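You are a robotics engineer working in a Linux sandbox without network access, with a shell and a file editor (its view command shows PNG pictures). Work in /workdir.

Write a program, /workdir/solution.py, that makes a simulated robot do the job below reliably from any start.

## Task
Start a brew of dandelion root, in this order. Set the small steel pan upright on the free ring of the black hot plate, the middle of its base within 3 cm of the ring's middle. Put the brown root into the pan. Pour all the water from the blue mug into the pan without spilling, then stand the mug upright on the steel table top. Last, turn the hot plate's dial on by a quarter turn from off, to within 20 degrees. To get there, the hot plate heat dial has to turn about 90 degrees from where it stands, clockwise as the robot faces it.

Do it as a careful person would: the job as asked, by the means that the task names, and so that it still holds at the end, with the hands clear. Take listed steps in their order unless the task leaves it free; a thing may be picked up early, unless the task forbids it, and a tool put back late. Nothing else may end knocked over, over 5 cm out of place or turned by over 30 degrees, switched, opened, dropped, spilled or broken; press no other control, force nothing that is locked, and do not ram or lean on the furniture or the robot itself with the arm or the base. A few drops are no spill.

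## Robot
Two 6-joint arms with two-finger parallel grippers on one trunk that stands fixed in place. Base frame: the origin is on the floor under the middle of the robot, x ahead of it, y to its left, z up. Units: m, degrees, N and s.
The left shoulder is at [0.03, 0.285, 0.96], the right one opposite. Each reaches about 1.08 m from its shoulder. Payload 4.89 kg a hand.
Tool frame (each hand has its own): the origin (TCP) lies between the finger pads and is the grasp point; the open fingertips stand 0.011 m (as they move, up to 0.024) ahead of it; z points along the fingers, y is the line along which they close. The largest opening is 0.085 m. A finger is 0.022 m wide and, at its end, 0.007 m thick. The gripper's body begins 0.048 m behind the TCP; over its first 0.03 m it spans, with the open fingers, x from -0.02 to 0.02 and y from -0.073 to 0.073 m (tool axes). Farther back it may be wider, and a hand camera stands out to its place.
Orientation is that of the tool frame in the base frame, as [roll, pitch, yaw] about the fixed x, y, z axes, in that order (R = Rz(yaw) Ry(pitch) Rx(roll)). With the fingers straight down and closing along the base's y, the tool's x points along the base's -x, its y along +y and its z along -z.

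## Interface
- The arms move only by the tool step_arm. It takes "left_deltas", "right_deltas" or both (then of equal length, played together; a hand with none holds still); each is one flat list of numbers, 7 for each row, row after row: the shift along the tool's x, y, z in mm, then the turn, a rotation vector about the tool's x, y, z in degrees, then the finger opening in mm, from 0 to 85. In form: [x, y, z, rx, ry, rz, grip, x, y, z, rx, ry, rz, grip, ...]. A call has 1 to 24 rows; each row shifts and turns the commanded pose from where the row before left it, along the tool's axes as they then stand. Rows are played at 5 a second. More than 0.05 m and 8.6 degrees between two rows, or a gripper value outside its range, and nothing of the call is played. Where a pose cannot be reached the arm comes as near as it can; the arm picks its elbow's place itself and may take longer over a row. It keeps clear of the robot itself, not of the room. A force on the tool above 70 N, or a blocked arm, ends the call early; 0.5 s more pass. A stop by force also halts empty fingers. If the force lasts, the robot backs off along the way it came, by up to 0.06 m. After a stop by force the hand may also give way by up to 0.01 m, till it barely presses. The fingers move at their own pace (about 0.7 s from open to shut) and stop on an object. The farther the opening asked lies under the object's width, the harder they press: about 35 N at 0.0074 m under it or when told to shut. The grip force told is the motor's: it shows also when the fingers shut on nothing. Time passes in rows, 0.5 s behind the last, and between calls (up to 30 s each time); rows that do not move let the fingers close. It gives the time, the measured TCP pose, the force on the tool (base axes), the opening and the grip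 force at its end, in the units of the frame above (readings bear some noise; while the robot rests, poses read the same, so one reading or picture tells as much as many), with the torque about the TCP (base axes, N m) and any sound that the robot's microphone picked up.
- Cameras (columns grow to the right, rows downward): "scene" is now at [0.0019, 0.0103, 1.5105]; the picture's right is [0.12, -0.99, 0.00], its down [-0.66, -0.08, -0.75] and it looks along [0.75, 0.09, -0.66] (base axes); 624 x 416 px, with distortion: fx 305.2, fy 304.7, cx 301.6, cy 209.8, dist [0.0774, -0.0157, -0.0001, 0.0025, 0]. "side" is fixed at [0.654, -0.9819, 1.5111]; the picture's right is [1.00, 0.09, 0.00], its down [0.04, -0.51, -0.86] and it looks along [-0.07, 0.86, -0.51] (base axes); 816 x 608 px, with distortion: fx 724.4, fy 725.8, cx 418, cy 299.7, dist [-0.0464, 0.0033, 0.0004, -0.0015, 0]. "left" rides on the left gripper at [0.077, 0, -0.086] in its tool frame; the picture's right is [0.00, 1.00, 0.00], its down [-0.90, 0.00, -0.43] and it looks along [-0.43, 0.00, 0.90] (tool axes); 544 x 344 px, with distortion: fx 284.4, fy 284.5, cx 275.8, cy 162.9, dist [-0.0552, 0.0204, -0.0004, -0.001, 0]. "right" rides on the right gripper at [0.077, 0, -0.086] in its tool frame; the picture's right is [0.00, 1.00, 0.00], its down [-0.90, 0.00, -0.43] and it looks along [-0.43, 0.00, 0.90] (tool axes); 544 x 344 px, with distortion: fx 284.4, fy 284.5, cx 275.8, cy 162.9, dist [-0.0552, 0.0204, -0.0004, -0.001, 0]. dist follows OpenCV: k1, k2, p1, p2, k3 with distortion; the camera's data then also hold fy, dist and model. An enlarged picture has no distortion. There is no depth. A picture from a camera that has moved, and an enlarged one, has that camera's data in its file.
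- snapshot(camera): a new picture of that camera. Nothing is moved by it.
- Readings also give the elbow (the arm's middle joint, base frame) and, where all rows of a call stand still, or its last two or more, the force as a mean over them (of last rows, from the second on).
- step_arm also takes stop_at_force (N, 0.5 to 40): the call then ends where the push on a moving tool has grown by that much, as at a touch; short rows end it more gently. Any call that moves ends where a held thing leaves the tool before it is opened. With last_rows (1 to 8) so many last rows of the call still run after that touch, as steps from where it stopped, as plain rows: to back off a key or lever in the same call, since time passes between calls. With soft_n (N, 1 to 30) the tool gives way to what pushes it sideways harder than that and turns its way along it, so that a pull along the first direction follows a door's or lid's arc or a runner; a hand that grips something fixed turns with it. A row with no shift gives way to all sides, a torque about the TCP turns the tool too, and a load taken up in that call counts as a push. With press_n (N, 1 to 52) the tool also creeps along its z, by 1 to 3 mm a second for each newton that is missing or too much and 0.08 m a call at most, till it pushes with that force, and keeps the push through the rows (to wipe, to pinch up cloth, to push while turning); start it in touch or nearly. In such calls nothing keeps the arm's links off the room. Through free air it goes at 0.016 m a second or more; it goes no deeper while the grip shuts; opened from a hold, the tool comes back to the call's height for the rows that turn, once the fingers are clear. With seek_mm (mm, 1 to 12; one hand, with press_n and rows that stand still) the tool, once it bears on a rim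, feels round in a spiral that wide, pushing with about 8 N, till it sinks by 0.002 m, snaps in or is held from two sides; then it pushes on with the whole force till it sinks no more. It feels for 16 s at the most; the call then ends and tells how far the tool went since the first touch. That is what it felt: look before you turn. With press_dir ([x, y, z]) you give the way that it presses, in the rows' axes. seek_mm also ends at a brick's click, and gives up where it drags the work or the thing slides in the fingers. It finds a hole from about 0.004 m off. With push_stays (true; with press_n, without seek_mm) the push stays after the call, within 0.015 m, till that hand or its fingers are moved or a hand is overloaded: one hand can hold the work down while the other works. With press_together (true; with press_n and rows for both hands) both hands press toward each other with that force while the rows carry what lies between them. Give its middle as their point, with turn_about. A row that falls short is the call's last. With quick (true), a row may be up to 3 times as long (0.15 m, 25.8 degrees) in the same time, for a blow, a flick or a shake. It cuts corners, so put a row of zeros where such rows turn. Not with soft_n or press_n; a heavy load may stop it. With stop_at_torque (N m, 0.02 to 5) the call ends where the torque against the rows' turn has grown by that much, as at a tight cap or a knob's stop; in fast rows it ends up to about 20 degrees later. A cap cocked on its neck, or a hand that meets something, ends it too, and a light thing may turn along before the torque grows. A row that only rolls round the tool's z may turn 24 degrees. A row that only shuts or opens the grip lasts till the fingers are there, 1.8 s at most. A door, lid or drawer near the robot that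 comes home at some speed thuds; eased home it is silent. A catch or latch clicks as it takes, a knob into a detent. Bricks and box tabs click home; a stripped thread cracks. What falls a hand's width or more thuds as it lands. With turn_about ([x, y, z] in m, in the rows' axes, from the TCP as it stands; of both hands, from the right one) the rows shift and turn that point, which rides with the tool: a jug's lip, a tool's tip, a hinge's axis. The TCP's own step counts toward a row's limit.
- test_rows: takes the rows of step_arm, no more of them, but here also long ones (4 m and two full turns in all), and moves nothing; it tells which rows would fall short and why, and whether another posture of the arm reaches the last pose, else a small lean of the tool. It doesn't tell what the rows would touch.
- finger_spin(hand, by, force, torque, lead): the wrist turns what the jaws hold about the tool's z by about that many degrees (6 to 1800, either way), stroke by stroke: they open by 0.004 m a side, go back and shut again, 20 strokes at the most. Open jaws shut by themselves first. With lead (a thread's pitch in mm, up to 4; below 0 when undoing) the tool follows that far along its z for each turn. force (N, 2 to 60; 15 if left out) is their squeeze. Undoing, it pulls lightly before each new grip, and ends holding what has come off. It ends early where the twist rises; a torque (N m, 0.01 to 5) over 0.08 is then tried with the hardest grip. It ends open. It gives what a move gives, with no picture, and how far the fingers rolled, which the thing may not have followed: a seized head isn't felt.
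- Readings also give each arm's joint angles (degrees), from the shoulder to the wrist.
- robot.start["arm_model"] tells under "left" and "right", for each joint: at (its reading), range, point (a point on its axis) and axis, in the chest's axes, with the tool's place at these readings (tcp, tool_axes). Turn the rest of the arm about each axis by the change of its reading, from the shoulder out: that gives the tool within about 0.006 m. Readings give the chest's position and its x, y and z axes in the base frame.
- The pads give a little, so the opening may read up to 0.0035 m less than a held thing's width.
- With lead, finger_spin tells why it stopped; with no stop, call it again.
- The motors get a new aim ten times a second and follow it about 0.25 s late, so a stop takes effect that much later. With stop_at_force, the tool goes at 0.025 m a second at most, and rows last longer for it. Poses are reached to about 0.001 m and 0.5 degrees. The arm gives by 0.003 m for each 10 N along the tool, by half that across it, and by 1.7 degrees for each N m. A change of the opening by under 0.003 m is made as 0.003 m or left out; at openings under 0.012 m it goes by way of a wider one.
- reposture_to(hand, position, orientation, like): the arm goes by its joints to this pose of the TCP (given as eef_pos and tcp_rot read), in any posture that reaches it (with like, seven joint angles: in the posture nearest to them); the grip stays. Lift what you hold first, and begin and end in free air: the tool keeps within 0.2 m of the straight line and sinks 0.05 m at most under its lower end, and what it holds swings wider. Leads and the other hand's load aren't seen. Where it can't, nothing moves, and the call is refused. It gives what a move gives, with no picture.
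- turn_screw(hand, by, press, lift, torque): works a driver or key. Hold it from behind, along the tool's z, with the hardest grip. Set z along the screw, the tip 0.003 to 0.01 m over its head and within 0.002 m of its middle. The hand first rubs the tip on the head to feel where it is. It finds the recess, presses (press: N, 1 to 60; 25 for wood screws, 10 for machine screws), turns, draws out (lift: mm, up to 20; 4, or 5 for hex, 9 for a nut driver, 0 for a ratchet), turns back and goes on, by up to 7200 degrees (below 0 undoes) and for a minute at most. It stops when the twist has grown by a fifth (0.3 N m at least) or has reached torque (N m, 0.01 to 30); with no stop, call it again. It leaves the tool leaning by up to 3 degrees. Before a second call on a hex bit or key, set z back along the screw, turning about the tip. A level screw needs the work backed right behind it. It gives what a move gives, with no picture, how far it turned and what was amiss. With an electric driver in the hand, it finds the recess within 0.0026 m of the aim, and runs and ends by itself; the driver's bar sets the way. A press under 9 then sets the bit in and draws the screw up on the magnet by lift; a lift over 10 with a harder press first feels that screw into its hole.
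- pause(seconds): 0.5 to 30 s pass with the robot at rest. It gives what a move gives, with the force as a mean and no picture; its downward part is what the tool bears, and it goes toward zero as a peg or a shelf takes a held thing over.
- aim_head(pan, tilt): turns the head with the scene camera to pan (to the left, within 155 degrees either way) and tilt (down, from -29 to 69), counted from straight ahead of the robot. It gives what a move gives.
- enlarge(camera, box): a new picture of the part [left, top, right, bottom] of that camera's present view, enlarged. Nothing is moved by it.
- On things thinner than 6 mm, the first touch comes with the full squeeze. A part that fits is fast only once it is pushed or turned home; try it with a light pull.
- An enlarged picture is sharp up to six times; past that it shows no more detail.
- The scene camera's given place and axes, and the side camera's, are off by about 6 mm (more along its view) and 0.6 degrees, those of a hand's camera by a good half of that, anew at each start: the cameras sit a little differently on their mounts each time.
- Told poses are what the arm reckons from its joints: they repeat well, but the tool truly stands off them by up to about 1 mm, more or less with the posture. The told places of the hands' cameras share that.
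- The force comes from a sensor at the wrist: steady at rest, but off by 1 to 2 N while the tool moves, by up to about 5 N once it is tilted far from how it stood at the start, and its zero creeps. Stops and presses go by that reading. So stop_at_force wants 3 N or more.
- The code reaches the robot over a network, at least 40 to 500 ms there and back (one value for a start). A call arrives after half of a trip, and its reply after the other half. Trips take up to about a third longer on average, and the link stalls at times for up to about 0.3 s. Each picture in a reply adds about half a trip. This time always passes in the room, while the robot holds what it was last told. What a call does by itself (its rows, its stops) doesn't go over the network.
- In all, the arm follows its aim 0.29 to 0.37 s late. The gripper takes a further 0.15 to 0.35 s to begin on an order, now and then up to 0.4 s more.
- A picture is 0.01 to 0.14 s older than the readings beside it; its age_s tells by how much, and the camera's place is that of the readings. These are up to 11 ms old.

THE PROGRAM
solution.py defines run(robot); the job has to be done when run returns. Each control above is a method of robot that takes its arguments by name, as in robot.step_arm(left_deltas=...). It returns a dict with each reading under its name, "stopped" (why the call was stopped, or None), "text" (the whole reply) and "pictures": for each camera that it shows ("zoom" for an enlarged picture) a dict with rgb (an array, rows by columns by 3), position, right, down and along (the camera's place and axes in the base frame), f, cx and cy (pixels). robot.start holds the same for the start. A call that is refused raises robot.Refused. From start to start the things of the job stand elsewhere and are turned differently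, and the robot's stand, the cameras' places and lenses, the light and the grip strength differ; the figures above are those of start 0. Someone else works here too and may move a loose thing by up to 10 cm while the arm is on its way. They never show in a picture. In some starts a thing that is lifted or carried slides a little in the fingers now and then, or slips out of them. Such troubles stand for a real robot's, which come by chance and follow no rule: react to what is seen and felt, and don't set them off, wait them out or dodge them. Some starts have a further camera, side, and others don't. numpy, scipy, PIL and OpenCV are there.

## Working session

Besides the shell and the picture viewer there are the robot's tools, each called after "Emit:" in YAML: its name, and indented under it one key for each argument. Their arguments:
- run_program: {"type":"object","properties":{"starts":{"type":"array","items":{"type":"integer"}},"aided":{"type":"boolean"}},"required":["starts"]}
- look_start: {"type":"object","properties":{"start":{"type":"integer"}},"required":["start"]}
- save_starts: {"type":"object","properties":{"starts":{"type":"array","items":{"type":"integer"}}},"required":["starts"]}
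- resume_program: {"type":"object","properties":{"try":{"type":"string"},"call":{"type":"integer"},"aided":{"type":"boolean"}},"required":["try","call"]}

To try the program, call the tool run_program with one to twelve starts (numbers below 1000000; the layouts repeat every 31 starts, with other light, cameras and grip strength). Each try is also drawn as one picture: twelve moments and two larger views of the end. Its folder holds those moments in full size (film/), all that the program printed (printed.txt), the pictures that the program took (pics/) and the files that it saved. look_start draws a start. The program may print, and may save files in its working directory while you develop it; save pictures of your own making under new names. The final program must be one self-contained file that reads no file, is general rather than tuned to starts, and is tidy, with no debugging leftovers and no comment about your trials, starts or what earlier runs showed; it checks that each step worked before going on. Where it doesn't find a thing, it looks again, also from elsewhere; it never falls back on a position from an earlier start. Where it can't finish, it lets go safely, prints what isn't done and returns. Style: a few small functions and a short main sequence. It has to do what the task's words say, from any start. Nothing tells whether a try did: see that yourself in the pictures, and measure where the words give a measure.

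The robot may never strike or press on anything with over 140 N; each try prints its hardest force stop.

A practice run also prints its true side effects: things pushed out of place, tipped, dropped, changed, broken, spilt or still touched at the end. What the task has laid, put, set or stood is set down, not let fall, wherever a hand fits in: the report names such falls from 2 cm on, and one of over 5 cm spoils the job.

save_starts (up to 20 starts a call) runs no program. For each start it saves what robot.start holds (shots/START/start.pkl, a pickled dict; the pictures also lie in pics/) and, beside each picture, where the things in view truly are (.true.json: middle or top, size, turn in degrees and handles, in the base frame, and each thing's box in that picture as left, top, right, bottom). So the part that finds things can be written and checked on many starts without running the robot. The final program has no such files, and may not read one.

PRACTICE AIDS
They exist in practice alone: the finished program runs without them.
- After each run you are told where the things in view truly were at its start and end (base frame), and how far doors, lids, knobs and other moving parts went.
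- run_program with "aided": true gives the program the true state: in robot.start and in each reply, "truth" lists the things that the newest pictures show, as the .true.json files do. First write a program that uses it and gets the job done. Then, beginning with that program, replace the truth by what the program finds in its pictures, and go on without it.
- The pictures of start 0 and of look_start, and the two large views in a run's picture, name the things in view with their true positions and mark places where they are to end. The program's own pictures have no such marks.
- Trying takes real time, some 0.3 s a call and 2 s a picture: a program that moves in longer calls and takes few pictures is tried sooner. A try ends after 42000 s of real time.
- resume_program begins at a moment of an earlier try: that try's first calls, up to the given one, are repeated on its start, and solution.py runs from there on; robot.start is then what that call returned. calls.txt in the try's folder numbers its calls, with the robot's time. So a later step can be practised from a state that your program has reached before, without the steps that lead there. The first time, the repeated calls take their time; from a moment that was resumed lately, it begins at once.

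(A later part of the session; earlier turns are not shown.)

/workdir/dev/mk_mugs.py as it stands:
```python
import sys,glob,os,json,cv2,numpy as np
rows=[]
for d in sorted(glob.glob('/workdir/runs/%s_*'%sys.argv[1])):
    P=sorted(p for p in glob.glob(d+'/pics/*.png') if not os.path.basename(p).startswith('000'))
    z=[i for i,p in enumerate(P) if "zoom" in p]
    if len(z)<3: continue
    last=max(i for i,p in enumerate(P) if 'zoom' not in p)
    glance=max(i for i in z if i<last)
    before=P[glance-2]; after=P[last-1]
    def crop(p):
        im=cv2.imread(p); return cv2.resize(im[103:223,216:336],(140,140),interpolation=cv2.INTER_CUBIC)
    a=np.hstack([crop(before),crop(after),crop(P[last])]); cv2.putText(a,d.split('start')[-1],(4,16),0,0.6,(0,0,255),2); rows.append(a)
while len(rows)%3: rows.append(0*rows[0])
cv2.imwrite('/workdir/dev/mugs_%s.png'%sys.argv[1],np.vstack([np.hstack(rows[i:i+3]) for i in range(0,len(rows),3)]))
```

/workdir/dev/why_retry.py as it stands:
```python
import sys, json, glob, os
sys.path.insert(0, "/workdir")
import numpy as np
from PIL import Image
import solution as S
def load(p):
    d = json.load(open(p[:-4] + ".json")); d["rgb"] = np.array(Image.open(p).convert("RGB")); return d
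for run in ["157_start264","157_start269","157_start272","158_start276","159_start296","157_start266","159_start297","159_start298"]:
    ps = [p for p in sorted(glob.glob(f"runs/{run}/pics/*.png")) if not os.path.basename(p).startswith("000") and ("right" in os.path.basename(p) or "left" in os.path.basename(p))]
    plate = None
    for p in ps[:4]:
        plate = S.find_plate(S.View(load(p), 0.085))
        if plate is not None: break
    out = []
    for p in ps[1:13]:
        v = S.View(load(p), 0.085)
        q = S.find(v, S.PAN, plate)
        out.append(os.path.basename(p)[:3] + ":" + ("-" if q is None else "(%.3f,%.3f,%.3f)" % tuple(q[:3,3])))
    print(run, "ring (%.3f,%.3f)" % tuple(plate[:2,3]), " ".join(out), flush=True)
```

Emit:
run_program:
  starts: [299,300,301,302,303,304,305,306,307,308,309,310]

```text
start 299: the program ran to its end; ended at 239 s after 105 calls; force stops 0; side effects: none; picture: runs/160_start299/film.png
truly, at the start (base frame, m): milk pan middle [0.844, 0.06, 0.949], turned 180.0 degrees; hot plate top [0.815, -0.2, 0.965], turned -90.0 degrees; dandelion root middle [0.564, 0.161, 0.908], turned -57.0 degrees; enamel mug middle [0.61, 0.341, 0.94], turned -173.0 degrees; cooking table top top [0.824, 0.15, 0.9], turned -90.0 degrees; hot plate heat dial middle [0.619, -0.28, 0.937], turned to 210.0 degrees (shut 210.0, open 0.0); mini oven temperature dial middle [0.683, 0.268, 1.092], turned to -0.0 degrees (shut 0.0, open 270.0)
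truly, at the end (base frame, m): milk pan middle [0.809, -0.123, 1.014], turned 95.0 degrees; hot plate top [0.815, -0.2, 0.965], turned -90.0 degrees; dandelion root middle [0.831, -0.189, 1.004], turned -63.0 degrees; pan top [0.812, -0.197, 0.97], turned 95.0 degrees; enamel mug middle [0.639, 0.073, 0.94], turned -141.0 degrees; cooking table top top [0.824, 0.15, 0.9], turned -90.0 degrees; hot plate heat dial middle [0.618, -0.279, 0.937], turned to 119.1 degrees (shut 210.0, open 0.0)
truly, parts that move: hot plate heat dial turns from 210 (shut) to 0 (open) degrees: 210 at the start, 119.1 to 210 on the way, 119.1 at the end; mini oven temperature dial turns from 0 (shut) to 270 (open) degrees: -0 at the start, -0 to -0 on the way, -0 at the end; mini oven timer dial turns from 0 (shut) to 270 (open) degrees: -0 at the start, -0 to -0 on the way, -0 at the end; mini oven door turns from 0 (shut) to 88 (open) degrees: -0 at the start, -0 to -0 on the way, -0 at the end; kettle lid turns from 0 (shut) to 82 (open) degrees: -0 at the start, -0 to -0 on the way, -0 at the end; kettle switch turns from 0 (shut) to 14 (open) degrees: 0 at the start, 0 to 0 on the way, 0 at the end
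The brew is started.

start 300: the program ran to its end; ended at 260 s after 115 calls; force stops 0; side effects: none; picture: runs/160_start300/film.png
truly, at the start (base frame, m): milk pan middle [0.855, 0.118, 0.949], turned 180.0 degrees; hot plate top [0.815, -0.2, 0.965], turned -90.0 degrees; dandelion root middle [0.58, -0.127, 0.908], turned -100.0 degrees; enamel mug middle [0.622, 0.327, 0.94], turned -109.0 degrees; cooking table top top [0.824, 0.15, 0.9], turned -90.0 degrees; hot plate heat dial middle [0.619, -0.28, 0.937], turned to 210.0 degrees (shut 210.0, open 0.0); hot plate middle [0.795, -0.2, 0.932], turned -90.0 degrees; mini oven door middle [0.697, 0.489, 1.043], turned to -0.0 degrees (shut 0.0, open 88.0)
truly, at the end (base frame, m): milk pan middle [0.772, -0.26, 1.014], turned -126.0 degrees; hot plate top [0.816, -0.2, 0.965], turned -90.0 degrees; dandelion root middle [0.841, -0.197, 1.005], turned 86.0 degrees; pan top [0.818, -0.201, 0.97], turned -126.0 degrees; enamel mug middle [0.637, 0.072, 0.94], turned -149.0 degrees; cooking table top top [0.824, 0.15, 0.9], turned -90.0 degrees; hot plate heat dial middle [0.62, -0.281, 0.937], turned to 119.7 degrees (shut 210.0, open 0.0)
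truly, parts that move: hot plate heat dial turns from 210 (shut) to 0 (open) degrees: 210 at the start, 119.7 to 210 on the way, 119.7 at the end; mini oven door turns from 0 (shut) to 88 (open) degrees: -0 at the start, -0 to -0 on the way, -0 at the end; mini oven temperature dial turns from 0 (shut) to 270 (open) degrees: -0 at the start, -0 to -0 on the way, -0 at the end; mini oven timer dial turns from 0 (shut) to 270 (open) degrees: -0 at the start, -0 to -0 on the way, -0 at the end; kettle switch turns from 0 (shut) to 14 (open) degrees: 0 at the start, 0 to 0 on the way, 0 at the end
The brew is started.

start 301: the program ran to its end; ended at 226 s after 103 calls; force stops 0; side effects: none; picture: runs/160_start301/film.png
truly, at the start (base frame, m): milk pan middle [0.823, 0.135, 0.949], turned 180.0 degrees; hot plate top [0.815, -0.15, 0.965], turned -90.0 degrees; dandelion root middle [0.568, 0.148, 0.908], turned -54.0 degrees; enamel mug middle [0.579, 0.288, 0.94], turned 167.0 degrees; cooking table top top [0.824, 0.2, 0.9], turned -90.0 degrees; hot plate heat dial middle [0.619, -0.23, 0.937], turned to 210.0 degrees (shut 210.0, open 0.0); mini oven temperature dial middle [0.683, 0.318, 1.092], turned to -0.0 degrees (shut 0.0, open 270.0); mini oven timer dial middle [0.683, 0.318, 0.994], turned to -0.0 degrees (shut 0.0, open 270.0)
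truly, at the end (base frame, m): milk pan middle [0.809, -0.074, 1.014], turned 90.0 degrees; hot plate top [0.815, -0.15, 0.965], turned -90.0 degrees; dandelion root middle [0.826, -0.137, 1.005], turned -58.0 degrees; pan top [0.806, -0.149, 0.97], turned 90.0 degrees; enamel mug middle [0.621, 0.14, 0.94], turned 140.0 degrees; cooking table top top [0.824, 0.2, 0.9], turned -90.0 degrees; hot plate heat dial middle [0.619, -0.23, 0.937], turned to 119.7 degrees (shut 210.0, open 0.0)
truly, parts that move: hot plate heat dial turns from 210 (shut) to 0 (open) degrees: 210 at the start, 119.7 to 210 on the way, 119.7 at the end; mini oven temperature dial turns from 0 (shut) to 270 (open) degrees: -0 at the start, -0 to -0 on the way, -0 at the end; mini oven timer dial turns from 0 (shut) to 270 (open) degrees: -0 at the start, -0 to -0 on the way, -0 at the end; mini oven door turns from 0 (shut) to 88 (open) degrees: -0 at the start, -0 to -0 on the way, -0 at the end; kettle lid turns from 0 (shut) to 82 (open) degrees: -0 at the start, -0 to -0 on the way, -0 at the end; kettle switch turns from 0 (shut) to 14 (open) degrees: 0 at the start, 0 to 0 on the way, 0 at the end
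The brew is started.

start 302: the program ran to its end; ended at 221 s after 103 calls; force stops 0; side effects: none; picture: runs/160_start302/film.png
truly, at the start (base frame, m): milk pan middle [0.857, 0.011, 0.949], turned 180.0 degrees; hot plate top [0.865, -0.25, 0.965], turned -90.0 degrees; dandelion root middle [0.617, -0.019, 0.908], turned 129.0 degrees; enamel mug middle [0.65, 0.115, 0.94], turned 90.0 degrees; cooking table top top [0.874, 0.1, 0.9], turned -90.0 degrees; hot plate heat dial middle [0.669, -0.33, 0.937], turned to 210.0 degrees (shut 210.0, open 0.0); mini oven temperature dial middle [0.733, 0.219, 1.092], turned to -0.0 degrees (shut 0.0, open 270.0); mini oven timer dial middle [0.733, 0.219, 0.994], turned to -0.0 degrees (shut 0.0, open 270.0); mini oven door middle [0.747, 0.439, 1.043], turned to -0.0 degrees (shut 0.0, open 88.0)
truly, at the end (base frame, m): milk pan middle [0.831, -0.325, 1.014], turned -114.0 degrees; hot plate top [0.865, -0.251, 0.965], turned -90.0 degrees; dandelion root middle [0.885, -0.246, 1.005], turned -57.0 degrees; pan top [0.865, -0.258, 0.97], turned -114.0 degrees; enamel mug middle [0.713, 0.035, 0.94], turned 12.0 degrees; cooking table top top [0.874, 0.1, 0.9], turned -90.0 degrees; hot plate heat dial middle [0.669, -0.331, 0.937], turned to 120.5 degrees (shut 210.0, open 0.0)
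truly, parts that move: hot plate heat dial turns from 210 (shut) to 0 (open) degrees: 210 at the start, 120.5 to 210 on the way, 120.5 at the end; mini oven temperature dial turns from 0 (shut) to 270 (open) degrees: -0 at the start, -0 to -0 on the way, -0 at the end; mini oven timer dial turns from 0 (shut) to 270 (open) degrees: -0 at the start, -0 to -0 on the way, -0 at the end; mini oven door turns from 0 (shut) to 88 (open) degrees: -0 at the start, -0 to -0 on the way, -0 at the end; kettle lid turns from 0 (shut) to 82 (open) degrees: -0 at the start, -0 to -0 on the way, -0 at the end; kettle switch turns from 0 (shut) to 14 (open) degrees: 0 at the start, 0 to 0 on the way, 0 at the end
The brew is started.

start 303: the program ran to its end; ended at 244 s after 108 calls; force stops 0; side effects: none; picture: runs/160_start303/film.png
truly, at the start (base frame, m): milk pan middle [0.805, -0.015, 0.949], turned 180.0 degrees; hot plate top [0.815, -0.25, 0.965], turned -90.0 degrees; dandelion root middle [0.565, -0.042, 0.908], turned 105.0 degrees; enamel mug middle [0.624, 0.184, 0.94], turned 2.0 degrees; cooking table top top [0.824, 0.1, 0.9], turned -90.0 degrees; hot plate heat dial middle [0.619, -0.33, 0.937], turned to 210.0 degrees (shut 210.0, open 0.0); mini oven temperature dial middle [0.683, 0.219, 1.092], turned to -0.0 degrees (shut 0.0, open 270.0); mini oven timer dial middle [0.683, 0.219, 0.994], turned to -0.0 degrees (shut 0.0, open 270.0); mini oven door middle [0.697, 0.439, 1.043], turned to -0.0 degrees (shut 0.0, open 88.0)
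truly, at the end (base frame, m): milk pan middle [0.807, -0.175, 1.014], turned 95.0 degrees; hot plate top [0.815, -0.25, 0.965], turned -90.0 degrees; dandelion root middle [0.831, -0.252, 1.007], turned 71.0 degrees; pan top [0.811, -0.25, 0.97], turned 95.0 degrees; enamel mug middle [0.654, 0.018, 0.94], turned -36.0 degrees; cooking table top top [0.824, 0.1, 0.9], turned -90.0 degrees; hot plate heat dial middle [0.618, -0.329, 0.937], turned to 119.9 degrees (shut 210.0, open 0.0)
truly, parts that move: hot plate heat dial turns from 210 (shut) to 0 (open) degrees: 210 at the start, 119.9 to 210 on the way, 119.9 at the end; mini oven temperature dial turns from 0 (shut) to 270 (open) degrees: -0 at the start, -0 to -0 on the way, -0 at the end; mini oven timer dial turns from 0 (shut) to 270 (open) degrees: -0 at the start, -0 to -0 on the way, -0 at the end; mini oven door turns from 0 (shut) to 88 (open) degrees: -0 at the start, -0 to -0 on the way, -0 at the end; kettle switch turns from 0 (shut) to 14 (open) degrees: 0 at the start, 0 to 0 on the way, 0 at the end
I can't see the pan where it was. I'll try again.
The brew is started.

start 304: the program ran to its end; ended at 212 s after 102 calls; force stops 0; side effects: none; picture: runs/160_start304/film.png
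truly, at the start (base frame, m): milk pan middle [0.651, 0.136, 0.949], turned 180.0 degrees; hot plate top [0.815, -0.15, 0.965], turned -90.0 degrees; dandelion root middle [0.564, -0.183, 0.908], turned -60.0 degrees; pan top [0.726, 0.133, 0.905], turned 180.0 degrees; enamel mug middle [0.607, 0.309, 0.94], turned -45.0 degrees; cooking table top top [0.824, 0.2, 0.9], turned -90.0 degrees; hot plate heat dial middle [0.619, -0.23, 0.937], turned to 210.0 degrees (shut 210.0, open 0.0); hot plate middle [0.795, -0.15, 0.932], turned -90.0 degrees; mini oven temperature dial middle [0.683, 0.318, 1.092], turned to -0.0 degrees (shut 0.0, open 270.0)
truly, at the end (base frame, m): milk pan middle [0.813, -0.076, 1.014], turned 95.0 degrees; hot plate top [0.815, -0.15, 0.965], turned -90.0 degrees; dandelion root middle [0.84, -0.143, 1.005], turned 95.0 degrees; pan top [0.816, -0.151, 0.97], turned 95.0 degrees; enamel mug middle [0.637, 0.119, 0.94], turned -150.0 degrees; cooking table top top [0.824, 0.2, 0.9], turned -90.0 degrees; hot plate heat dial middle [0.618, -0.23, 0.937], turned to 120.0 degrees (shut 210.0, open 0.0)
truly, parts that move: hot plate heat dial turns from 210 (shut) to 0 (open) degrees: 210 at the start, 120 to 210 on the way, 120 at the end; mini oven temperature dial turns from 0 (shut) to 270 (open) degrees: -0 at the start, -0 to -0 on the way, -0 at the end; mini oven timer dial turns from 0 (shut) to 270 (open) degrees: -0 at the start, -0 to -0 on the way, -0 at the end; mini oven door turns from 0 (shut) to 88 (open) degrees: -0 at the start, -0 to -0 on the way, -0 at the end; kettle lid turns from 0 (shut) to 82 (open) degrees: -0 at the start, -0 to -0 on the way, -0 at the end
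The brew is started.

start 305: the program ran to its end; ended at 238 s after 116 calls; force stops 0; side effects: none; picture: runs/160_start305/film.png
truly, at the start (base frame, m): milk pan middle [0.868, 0.039, 0.949], turned 180.0 degrees; hot plate top [0.815, -0.2, 0.965], turned -90.0 degrees; dandelion root middle [0.582, -0.184, 0.908], turned -74.0 degrees; enamel mug middle [0.642, 0.174, 0.94], turned 109.0 degrees; cooking table top top [0.824, 0.15, 0.9], turned -90.0 degrees; hot plate heat dial middle [0.619, -0.28, 0.937], turned to 210.0 degrees (shut 210.0, open 0.0); mini oven temperature dial middle [0.683, 0.268, 1.092], turned to -0.0 degrees (shut 0.0, open 270.0); mini oven timer dial middle [0.683, 0.268, 0.994], turned to -0.0 degrees (shut 0.0, open 270.0); mini oven door middle [0.697, 0.489, 1.043], turned to -0.0 degrees (shut 0.0, open 88.0)
truly, at the end (base frame, m): milk pan middle [0.776, -0.263, 1.014], turned -118.0 degrees; hot plate top [0.815, -0.2, 0.965], turned -90.0 degrees; dandelion root middle [0.829, -0.187, 1.004], turned -50.0 degrees; pan top [0.814, -0.198, 0.97], turned -118.0 degrees; enamel mug middle [0.66, 0.091, 0.94], turned 35.0 degrees; cooking table top top [0.824, 0.15, 0.9], turned -90.0 degrees; hot plate heat dial middle [0.618, -0.279, 0.937], turned to 120.0 degrees (shut 210.0, open 0.0)
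truly, parts that move: hot plate heat dial turns from 210 (shut) to 0 (open) degrees: 210 at the start, 120 to 210 on the way, 120 at the end; mini oven temperature dial turns from 0 (shut) to 270 (open) degrees: -0 at the start, -0 to -0 on the way, -0 at the end; mini oven timer dial turns from 0 (shut) to 270 (open) degrees: -0 at the start, -0 to -0 on the way, -0 at the end; mini oven door turns from 0 (shut) to 88 (open) degrees: -0 at the start, -0 to -0 on the way, -0 at the end
The brew is started.

start 306: the program ran to its end; ended at 229 s after 105 calls; force stops 0; side effects: none; picture: runs/160_start306/film.png
truly, at the start (base frame, m): milk pan middle [0.534, 0.678, 0.949], turned -135.0 degrees; hot plate top [0.718, 0.435, 0.965], turned -45.0 degrees; dandelion root middle [0.458, 0.303, 0.908], turned 137.0 degrees; pan top [0.589, 0.729, 0.905], turned -135.0 degrees; enamel mug middle [0.308, 0.541, 0.94], turned 135.0 degrees; cooking table top top [0.477, 0.689, 0.9], turned -45.0 degrees; hot plate heat dial middle [0.635, 0.239, 0.937], turned to 210.0 degrees (shut 210.0, open 0.0); mini oven temperature dial middle [0.293, 0.672, 1.092], turned to -0.0 degrees (shut 0.0, open 270.0); mini oven timer dial middle [0.293, 0.672, 0.994], turned to -0.0 degrees (shut 0.0, open 270.0); hot plate middle [0.704, 0.42, 0.932], turned -45.0 degrees
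truly, at the end (base frame, m): milk pan middle [0.732, 0.363, 1.014], turned -78.0 degrees; hot plate top [0.717, 0.435, 0.965], turned -45.0 degrees; dandelion root middle [0.728, 0.457, 1.004], turned 143.0 degrees; pan top [0.719, 0.437, 0.97], turned -78.0 degrees; enamel mug middle [0.402, 0.54, 0.94], turned 80.0 degrees; cooking table top top [0.477, 0.689, 0.9], turned -45.0 degrees; hot plate heat dial middle [0.633, 0.24, 0.937], turned to 119.5 degrees (shut 210.0, open 0.0); mini oven temperature dial middle [0.293, 0.672, 1.092], turned to -0.0 degrees (shut 0.0, open 270.0); mini oven timer dial middle [0.293, 0.672, 0.994], turned to -0.0 degrees (shut 0.0, open 270.0); mini oven door middle [0.147, 0.838, 1.043], turned to -0.0 degrees (shut 0.0, open 88.0)
truly, parts that move: hot plate heat dial turns from 210 (shut) to 0 (open) degrees: 210 at the start, 119.5 to 210 on the way, 119.5 at the end; mini oven temperature dial turns from 0 (shut) to 270 (open) degrees: -0 at the start, -0 to -0 on the way, -0 at the end; mini oven timer dial turns from 0 (shut) to 270 (open) degrees: -0 at the start, -0 to -0 on the way, -0 at the end; mini oven door turns from 0 (shut) to 88 (open) degrees: -0 at the start, -0 to -0 on the way, -0 at the end; kettle lid turns from 0 (shut) to 82 (open) degrees: -0 at the start, -0 to -0 on the way, -0 at the end; kettle switch turns from 0 (shut) to 14 (open) degrees: 0 at the start, 0 to 0 on the way, 0 at the end
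The brew is started.

start 307: the program ran to its end; ended at 299 s after 124 calls; force stops 0; side effects: none; picture: runs/160_start307/film.png
truly, at the start (base frame, m): milk pan middle [0.922, -0.019, 0.949], turned 180.0 degrees; hot plate top [0.865, -0.25, 0.965], turned -90.0 degrees; dandelion root middle [0.731, -0.01, 0.908], turned -90.0 degrees; enamel mug middle [0.63, 0.23, 0.94], turned -101.0 degrees; cooking table top top [0.874, 0.1, 0.9], turned -90.0 degrees; hot plate heat dial middle [0.669, -0.33, 0.937], turned to 210.0 degrees (shut 210.0, open 0.0); mini oven temperature dial middle [0.733, 0.219, 1.092], turned to -0.0 degrees (shut 0.0, open 270.0); mini oven timer dial middle [0.733, 0.219, 0.994], turned to -0.0 degrees (shut 0.0, open 270.0); mini oven door middle [0.747, 0.439, 1.043], turned to -0.0 degrees (shut 0.0, open 88.0)
truly, at the end (base frame, m): milk pan middle [0.821, -0.315, 1.014], turned -120.0 degrees; hot plate top [0.865, -0.25, 0.965], turned -90.0 degrees; dandelion root middle [0.882, -0.251, 1.004], turned 81.0 degrees; pan top [0.861, -0.252, 0.97], turned -120.0 degrees; enamel mug middle [0.687, 0.019, 0.94], turned -145.0 degrees; cooking table top top [0.874, 0.1, 0.9], turned -90.0 degrees; hot plate heat dial middle [0.669, -0.33, 0.937], turned to 120.5 degrees (shut 210.0, open 0.0)
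truly, parts that move: hot plate heat dial turns from 210 (shut) to 0 (open) degrees: 210 at the start, 120.5 to 210 on the way, 120.5 at the end; mini oven temperature dial turns from 0 (shut) to 270 (open) degrees: -0 at the start, -0 to -0 on the way, -0 at the end; mini oven timer dial turns from 0 (shut) to 270 (open) degrees: -0 at the start, -0 to -0 on the way, -0 at the end; mini oven door turns from 0 (shut) to 88 (open) degrees: -0 at the start, -0 to -0 on the way, -0 at the end; kettle lid turns from 0 (shut) to 82 (open) degrees: -0 at the start, -0 to -0 on the way, -0 at the end; kettle switch turns from 0 (shut) to 14 (open) degrees: 0 at the start, 0 to 0 on the way, 0 at the end
the mug has slid too far in the fingers. I'll try again.
The brew is started.

start 308: the program ran to its end; ended at 260 s after 117 calls; force stops 0; side effects: none; picture: runs/160_start308/film.png
truly, at the start (base frame, m): milk pan middle [0.701, -0.582, 0.949], turned 135.0 degrees; hot plate top [0.471, -0.753, 0.965], turned -135.0 degrees; dandelion root middle [0.474, -0.512, 0.908], turned 136.0 degrees; pan top [0.751, -0.638, 0.905], turned 135.0 degrees; enamel mug middle [0.723, -0.232, 0.94], turned 94.0 degrees; cooking table top top [0.724, -0.512, 0.9], turned -135.0 degrees; hot plate heat dial middle [0.275, -0.67, 0.937], turned to 210.0 degrees (shut 210.0, open 0.0); mini oven temperature dial middle [0.708, -0.328, 1.092], turned to -0.0 degrees (shut 0.0, open 270.0); hot plate middle [0.456, -0.739, 0.932], turned -135.0 degrees; mini oven timer dial middle [0.708, -0.328, 0.994], turned to -0.0 degrees (shut 0.0, open 270.0)
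truly, at the end (base frame, m): milk pan middle [0.398, -0.771, 1.014], turned -165.0 degrees; hot plate top [0.471, -0.752, 0.965], turned -135.0 degrees; dandelion root middle [0.49, -0.747, 1.004], turned 100.0 degrees; pan top [0.471, -0.755, 0.97], turned -165.0 degrees; enamel mug middle [0.541, -0.421, 0.94], turned 63.0 degrees; cooking table top top [0.724, -0.512, 0.9], turned -135.0 degrees; hot plate heat dial middle [0.276, -0.669, 0.937], turned to 119.3 degrees (shut 210.0, open 0.0); hot plate middle [0.456, -0.738, 0.932], turned -135.0 degrees
truly, parts that move: hot plate heat dial turns from 210 (shut) to 0 (open) degrees: 210 at the start, 119.3 to 210 on the way, 119.3 at the end; mini oven temperature dial turns from 0 (shut) to 270 (open) degrees: -0 at the start, -0 to -0 on the way, -0 at the end; mini oven timer dial turns from 0 (shut) to 270 (open) degrees: -0 at the start, -0 to -0 on the way, -0 at the end; mini oven door turns from 0 (shut) to 88 (open) degrees: -0 at the start, -0 to -0 on the way, -0 at the end
The brew is started.

start 309: the program ran to its end; ended at 260 s after 111 calls; force stops 0; side effects: none; picture: runs/160_start309/film.png
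truly, at the start (base frame, m): milk pan middle [0.795, 0.084, 0.949], turned 180.0 degrees; hot plate top [0.865, -0.2, 0.965], turned -90.0 degrees; dandelion root middle [0.615, 0.041, 0.908], turned 94.0 degrees; enamel mug middle [0.65, 0.297, 0.94], turned -124.0 degrees; cooking table top top [0.874, 0.15, 0.9], turned -90.0 degrees; hot plate heat dial middle [0.669, -0.28, 0.937], turned to 210.0 degrees (shut 210.0, open 0.0)
truly, at the end (base frame, m): milk pan middle [0.865, -0.127, 1.014], turned 91.0 degrees; hot plate top [0.865, -0.2, 0.965], turned -90.0 degrees; dandelion root middle [0.881, -0.198, 1.004], turned 90.0 degrees; pan top [0.863, -0.202, 0.97], turned 91.0 degrees; enamel mug middle [0.681, 0.075, 0.94], turned -154.0 degrees; cooking table top top [0.874, 0.15, 0.9], turned -90.0 degrees; hot plate heat dial middle [0.669, -0.28, 0.937], turned to 120.3 degrees (shut 210.0, open 0.0)
truly, parts that move: hot plate heat dial turns from 210 (shut) to 0 (open) degrees: 210 at the start, 120.3 to 210 on the way, 120.3 at the end; mini oven temperature dial turns from 0 (shut) to 270 (open) degrees: -0 at the start, -0 to -0 on the way, -0 at the end; mini oven timer dial turns from 0 (shut) to 270 (open) degrees: -0 at the start, -0 to -0 on the way, -0 at the end; mini oven door turns from 0 (shut) to 88 (open) degrees: -0 at the start, -0 to -0 on the way, -0 at the end; kettle switch turns from 0 (shut) to 14 (open) degrees: 0 at the start, 0 to 0 on the way, 0 at the end
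I can't see the pan where it was. I'll try again.
The brew is started.

start 310: the program ran to its end; ended at 226 s after 103 calls; force stops 0; side effects: none; picture: runs/160_start310/film.png
truly, at the start (base frame, m): milk pan middle [0.78, 0.126, 0.949], turned 180.0 degrees; hot plate top [0.865, -0.2, 0.965], turned -90.0 degrees; dandelion root middle [0.601, -0.114, 0.908], turned -99.0 degrees; enamel mug middle [0.654, 0.342, 0.94], turned 111.0 degrees; hot plate heat dial middle [0.669, -0.28, 0.937], turned to 210.0 degrees (shut 210.0, open 0.0); mini oven temperature dial middle [0.733, 0.268, 1.092], turned to -0.0 degrees (shut 0.0, open 270.0); mini oven timer dial middle [0.733, 0.268, 0.994], turned to -0.0 degrees (shut 0.0, open 270.0)
truly, at the end (base frame, m): milk pan middle [0.869, -0.124, 1.014], turned 89.0 degrees; hot plate top [0.865, -0.2, 0.965], turned -90.0 degrees; dandelion root middle [0.886, -0.189, 1.005], turned -64.0 degrees; pan top [0.864, -0.198, 0.97], turned 89.0 degrees; enamel mug middle [0.686, 0.095, 0.94], turned 154.0 degrees; cooking table top top [0.874, 0.15, 0.9], turned -90.0 degrees; hot plate heat dial middle [0.669, -0.279, 0.937], turned to 119.7 degrees (shut 210.0, open 0.0)
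truly, parts that move: hot plate heat dial turns from 210 (shut) to 0 (open) degrees: 210 at the start, 119.7 to 210 on the way, 119.7 at the end; mini oven temperature dial turns from 0 (shut) to 270 (open) degrees: -0 at the start, -0 to -0 on the way, -0 at the end; mini oven timer dial turns from 0 (shut) to 270 (open) degrees: -0 at the start, -0 to -0 on the way, -0 at the end; mini oven door turns from 0 (shut) to 88 (open) degrees: -0 at the start, -0 to -0 on the way, -0 at the end; kettle lid turns from 0 (shut) to 82 (open) degrees: -0 at the start, -0 to -0 on the way, -0 at the end; kettle switch turns from 0 (shut) to 14 (open) degrees: 0 at the start, 0 to 0 on the way, 0 at the end
The brew is started.
```

```bash
cd /workdir && cmp solution.py dev/final_157.py && cmp solution.py runs/160_start310/solution.py && echo "solution.py is the tested file" && python dev/mk_mugs.py 160 && sed -i 's/^for run in \[.*\]:/for run in ["160_start303","160_start309"]:/' dev/why_retry.py && python dev/why_retry.py && grep -nE "open\(|truth|pickle|\.save|imwrite|imread|json" solution.py; grep -c . solution.py
```

```text
solution.py is the tested file
160_start303 ring (0.813,-0.248) 011:(0.882,-0.017,0.900) 014:(0.881,-0.018,0.900) 016:- 022:(0.780,-0.009,0.900) 025:- 040:(0.808,-0.250,0.965) 042:(0.809,-0.251,0.965) 044:(0.808,-0.251,0.965) 047:- 050:- 052:- 056:-
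160_start309 ring (0.866,-0.198) 012:(0.873,0.086,0.900) 014:(0.872,0.082,0.900) 017:- 022:(0.971,0.080,0.900) 026:- 041:(0.865,-0.204,0.965) 043:(0.865,-0.203,0.965) 046:(0.865,-0.203,0.965) 049:- 052:- 054:- 058:-
1024
```

View /workdir/dev/mugs_160.png

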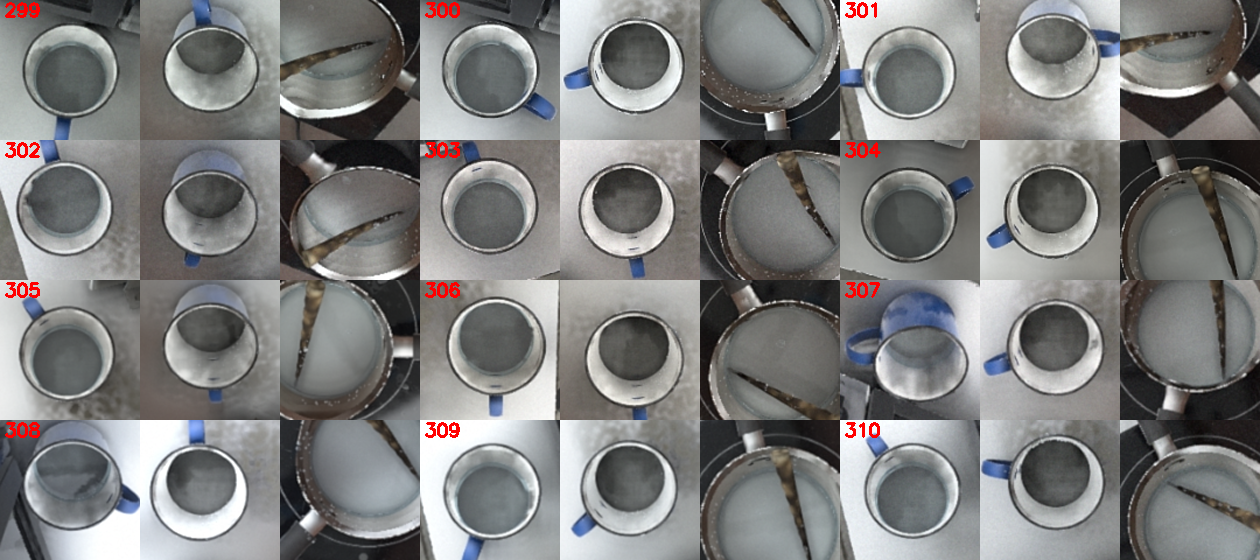

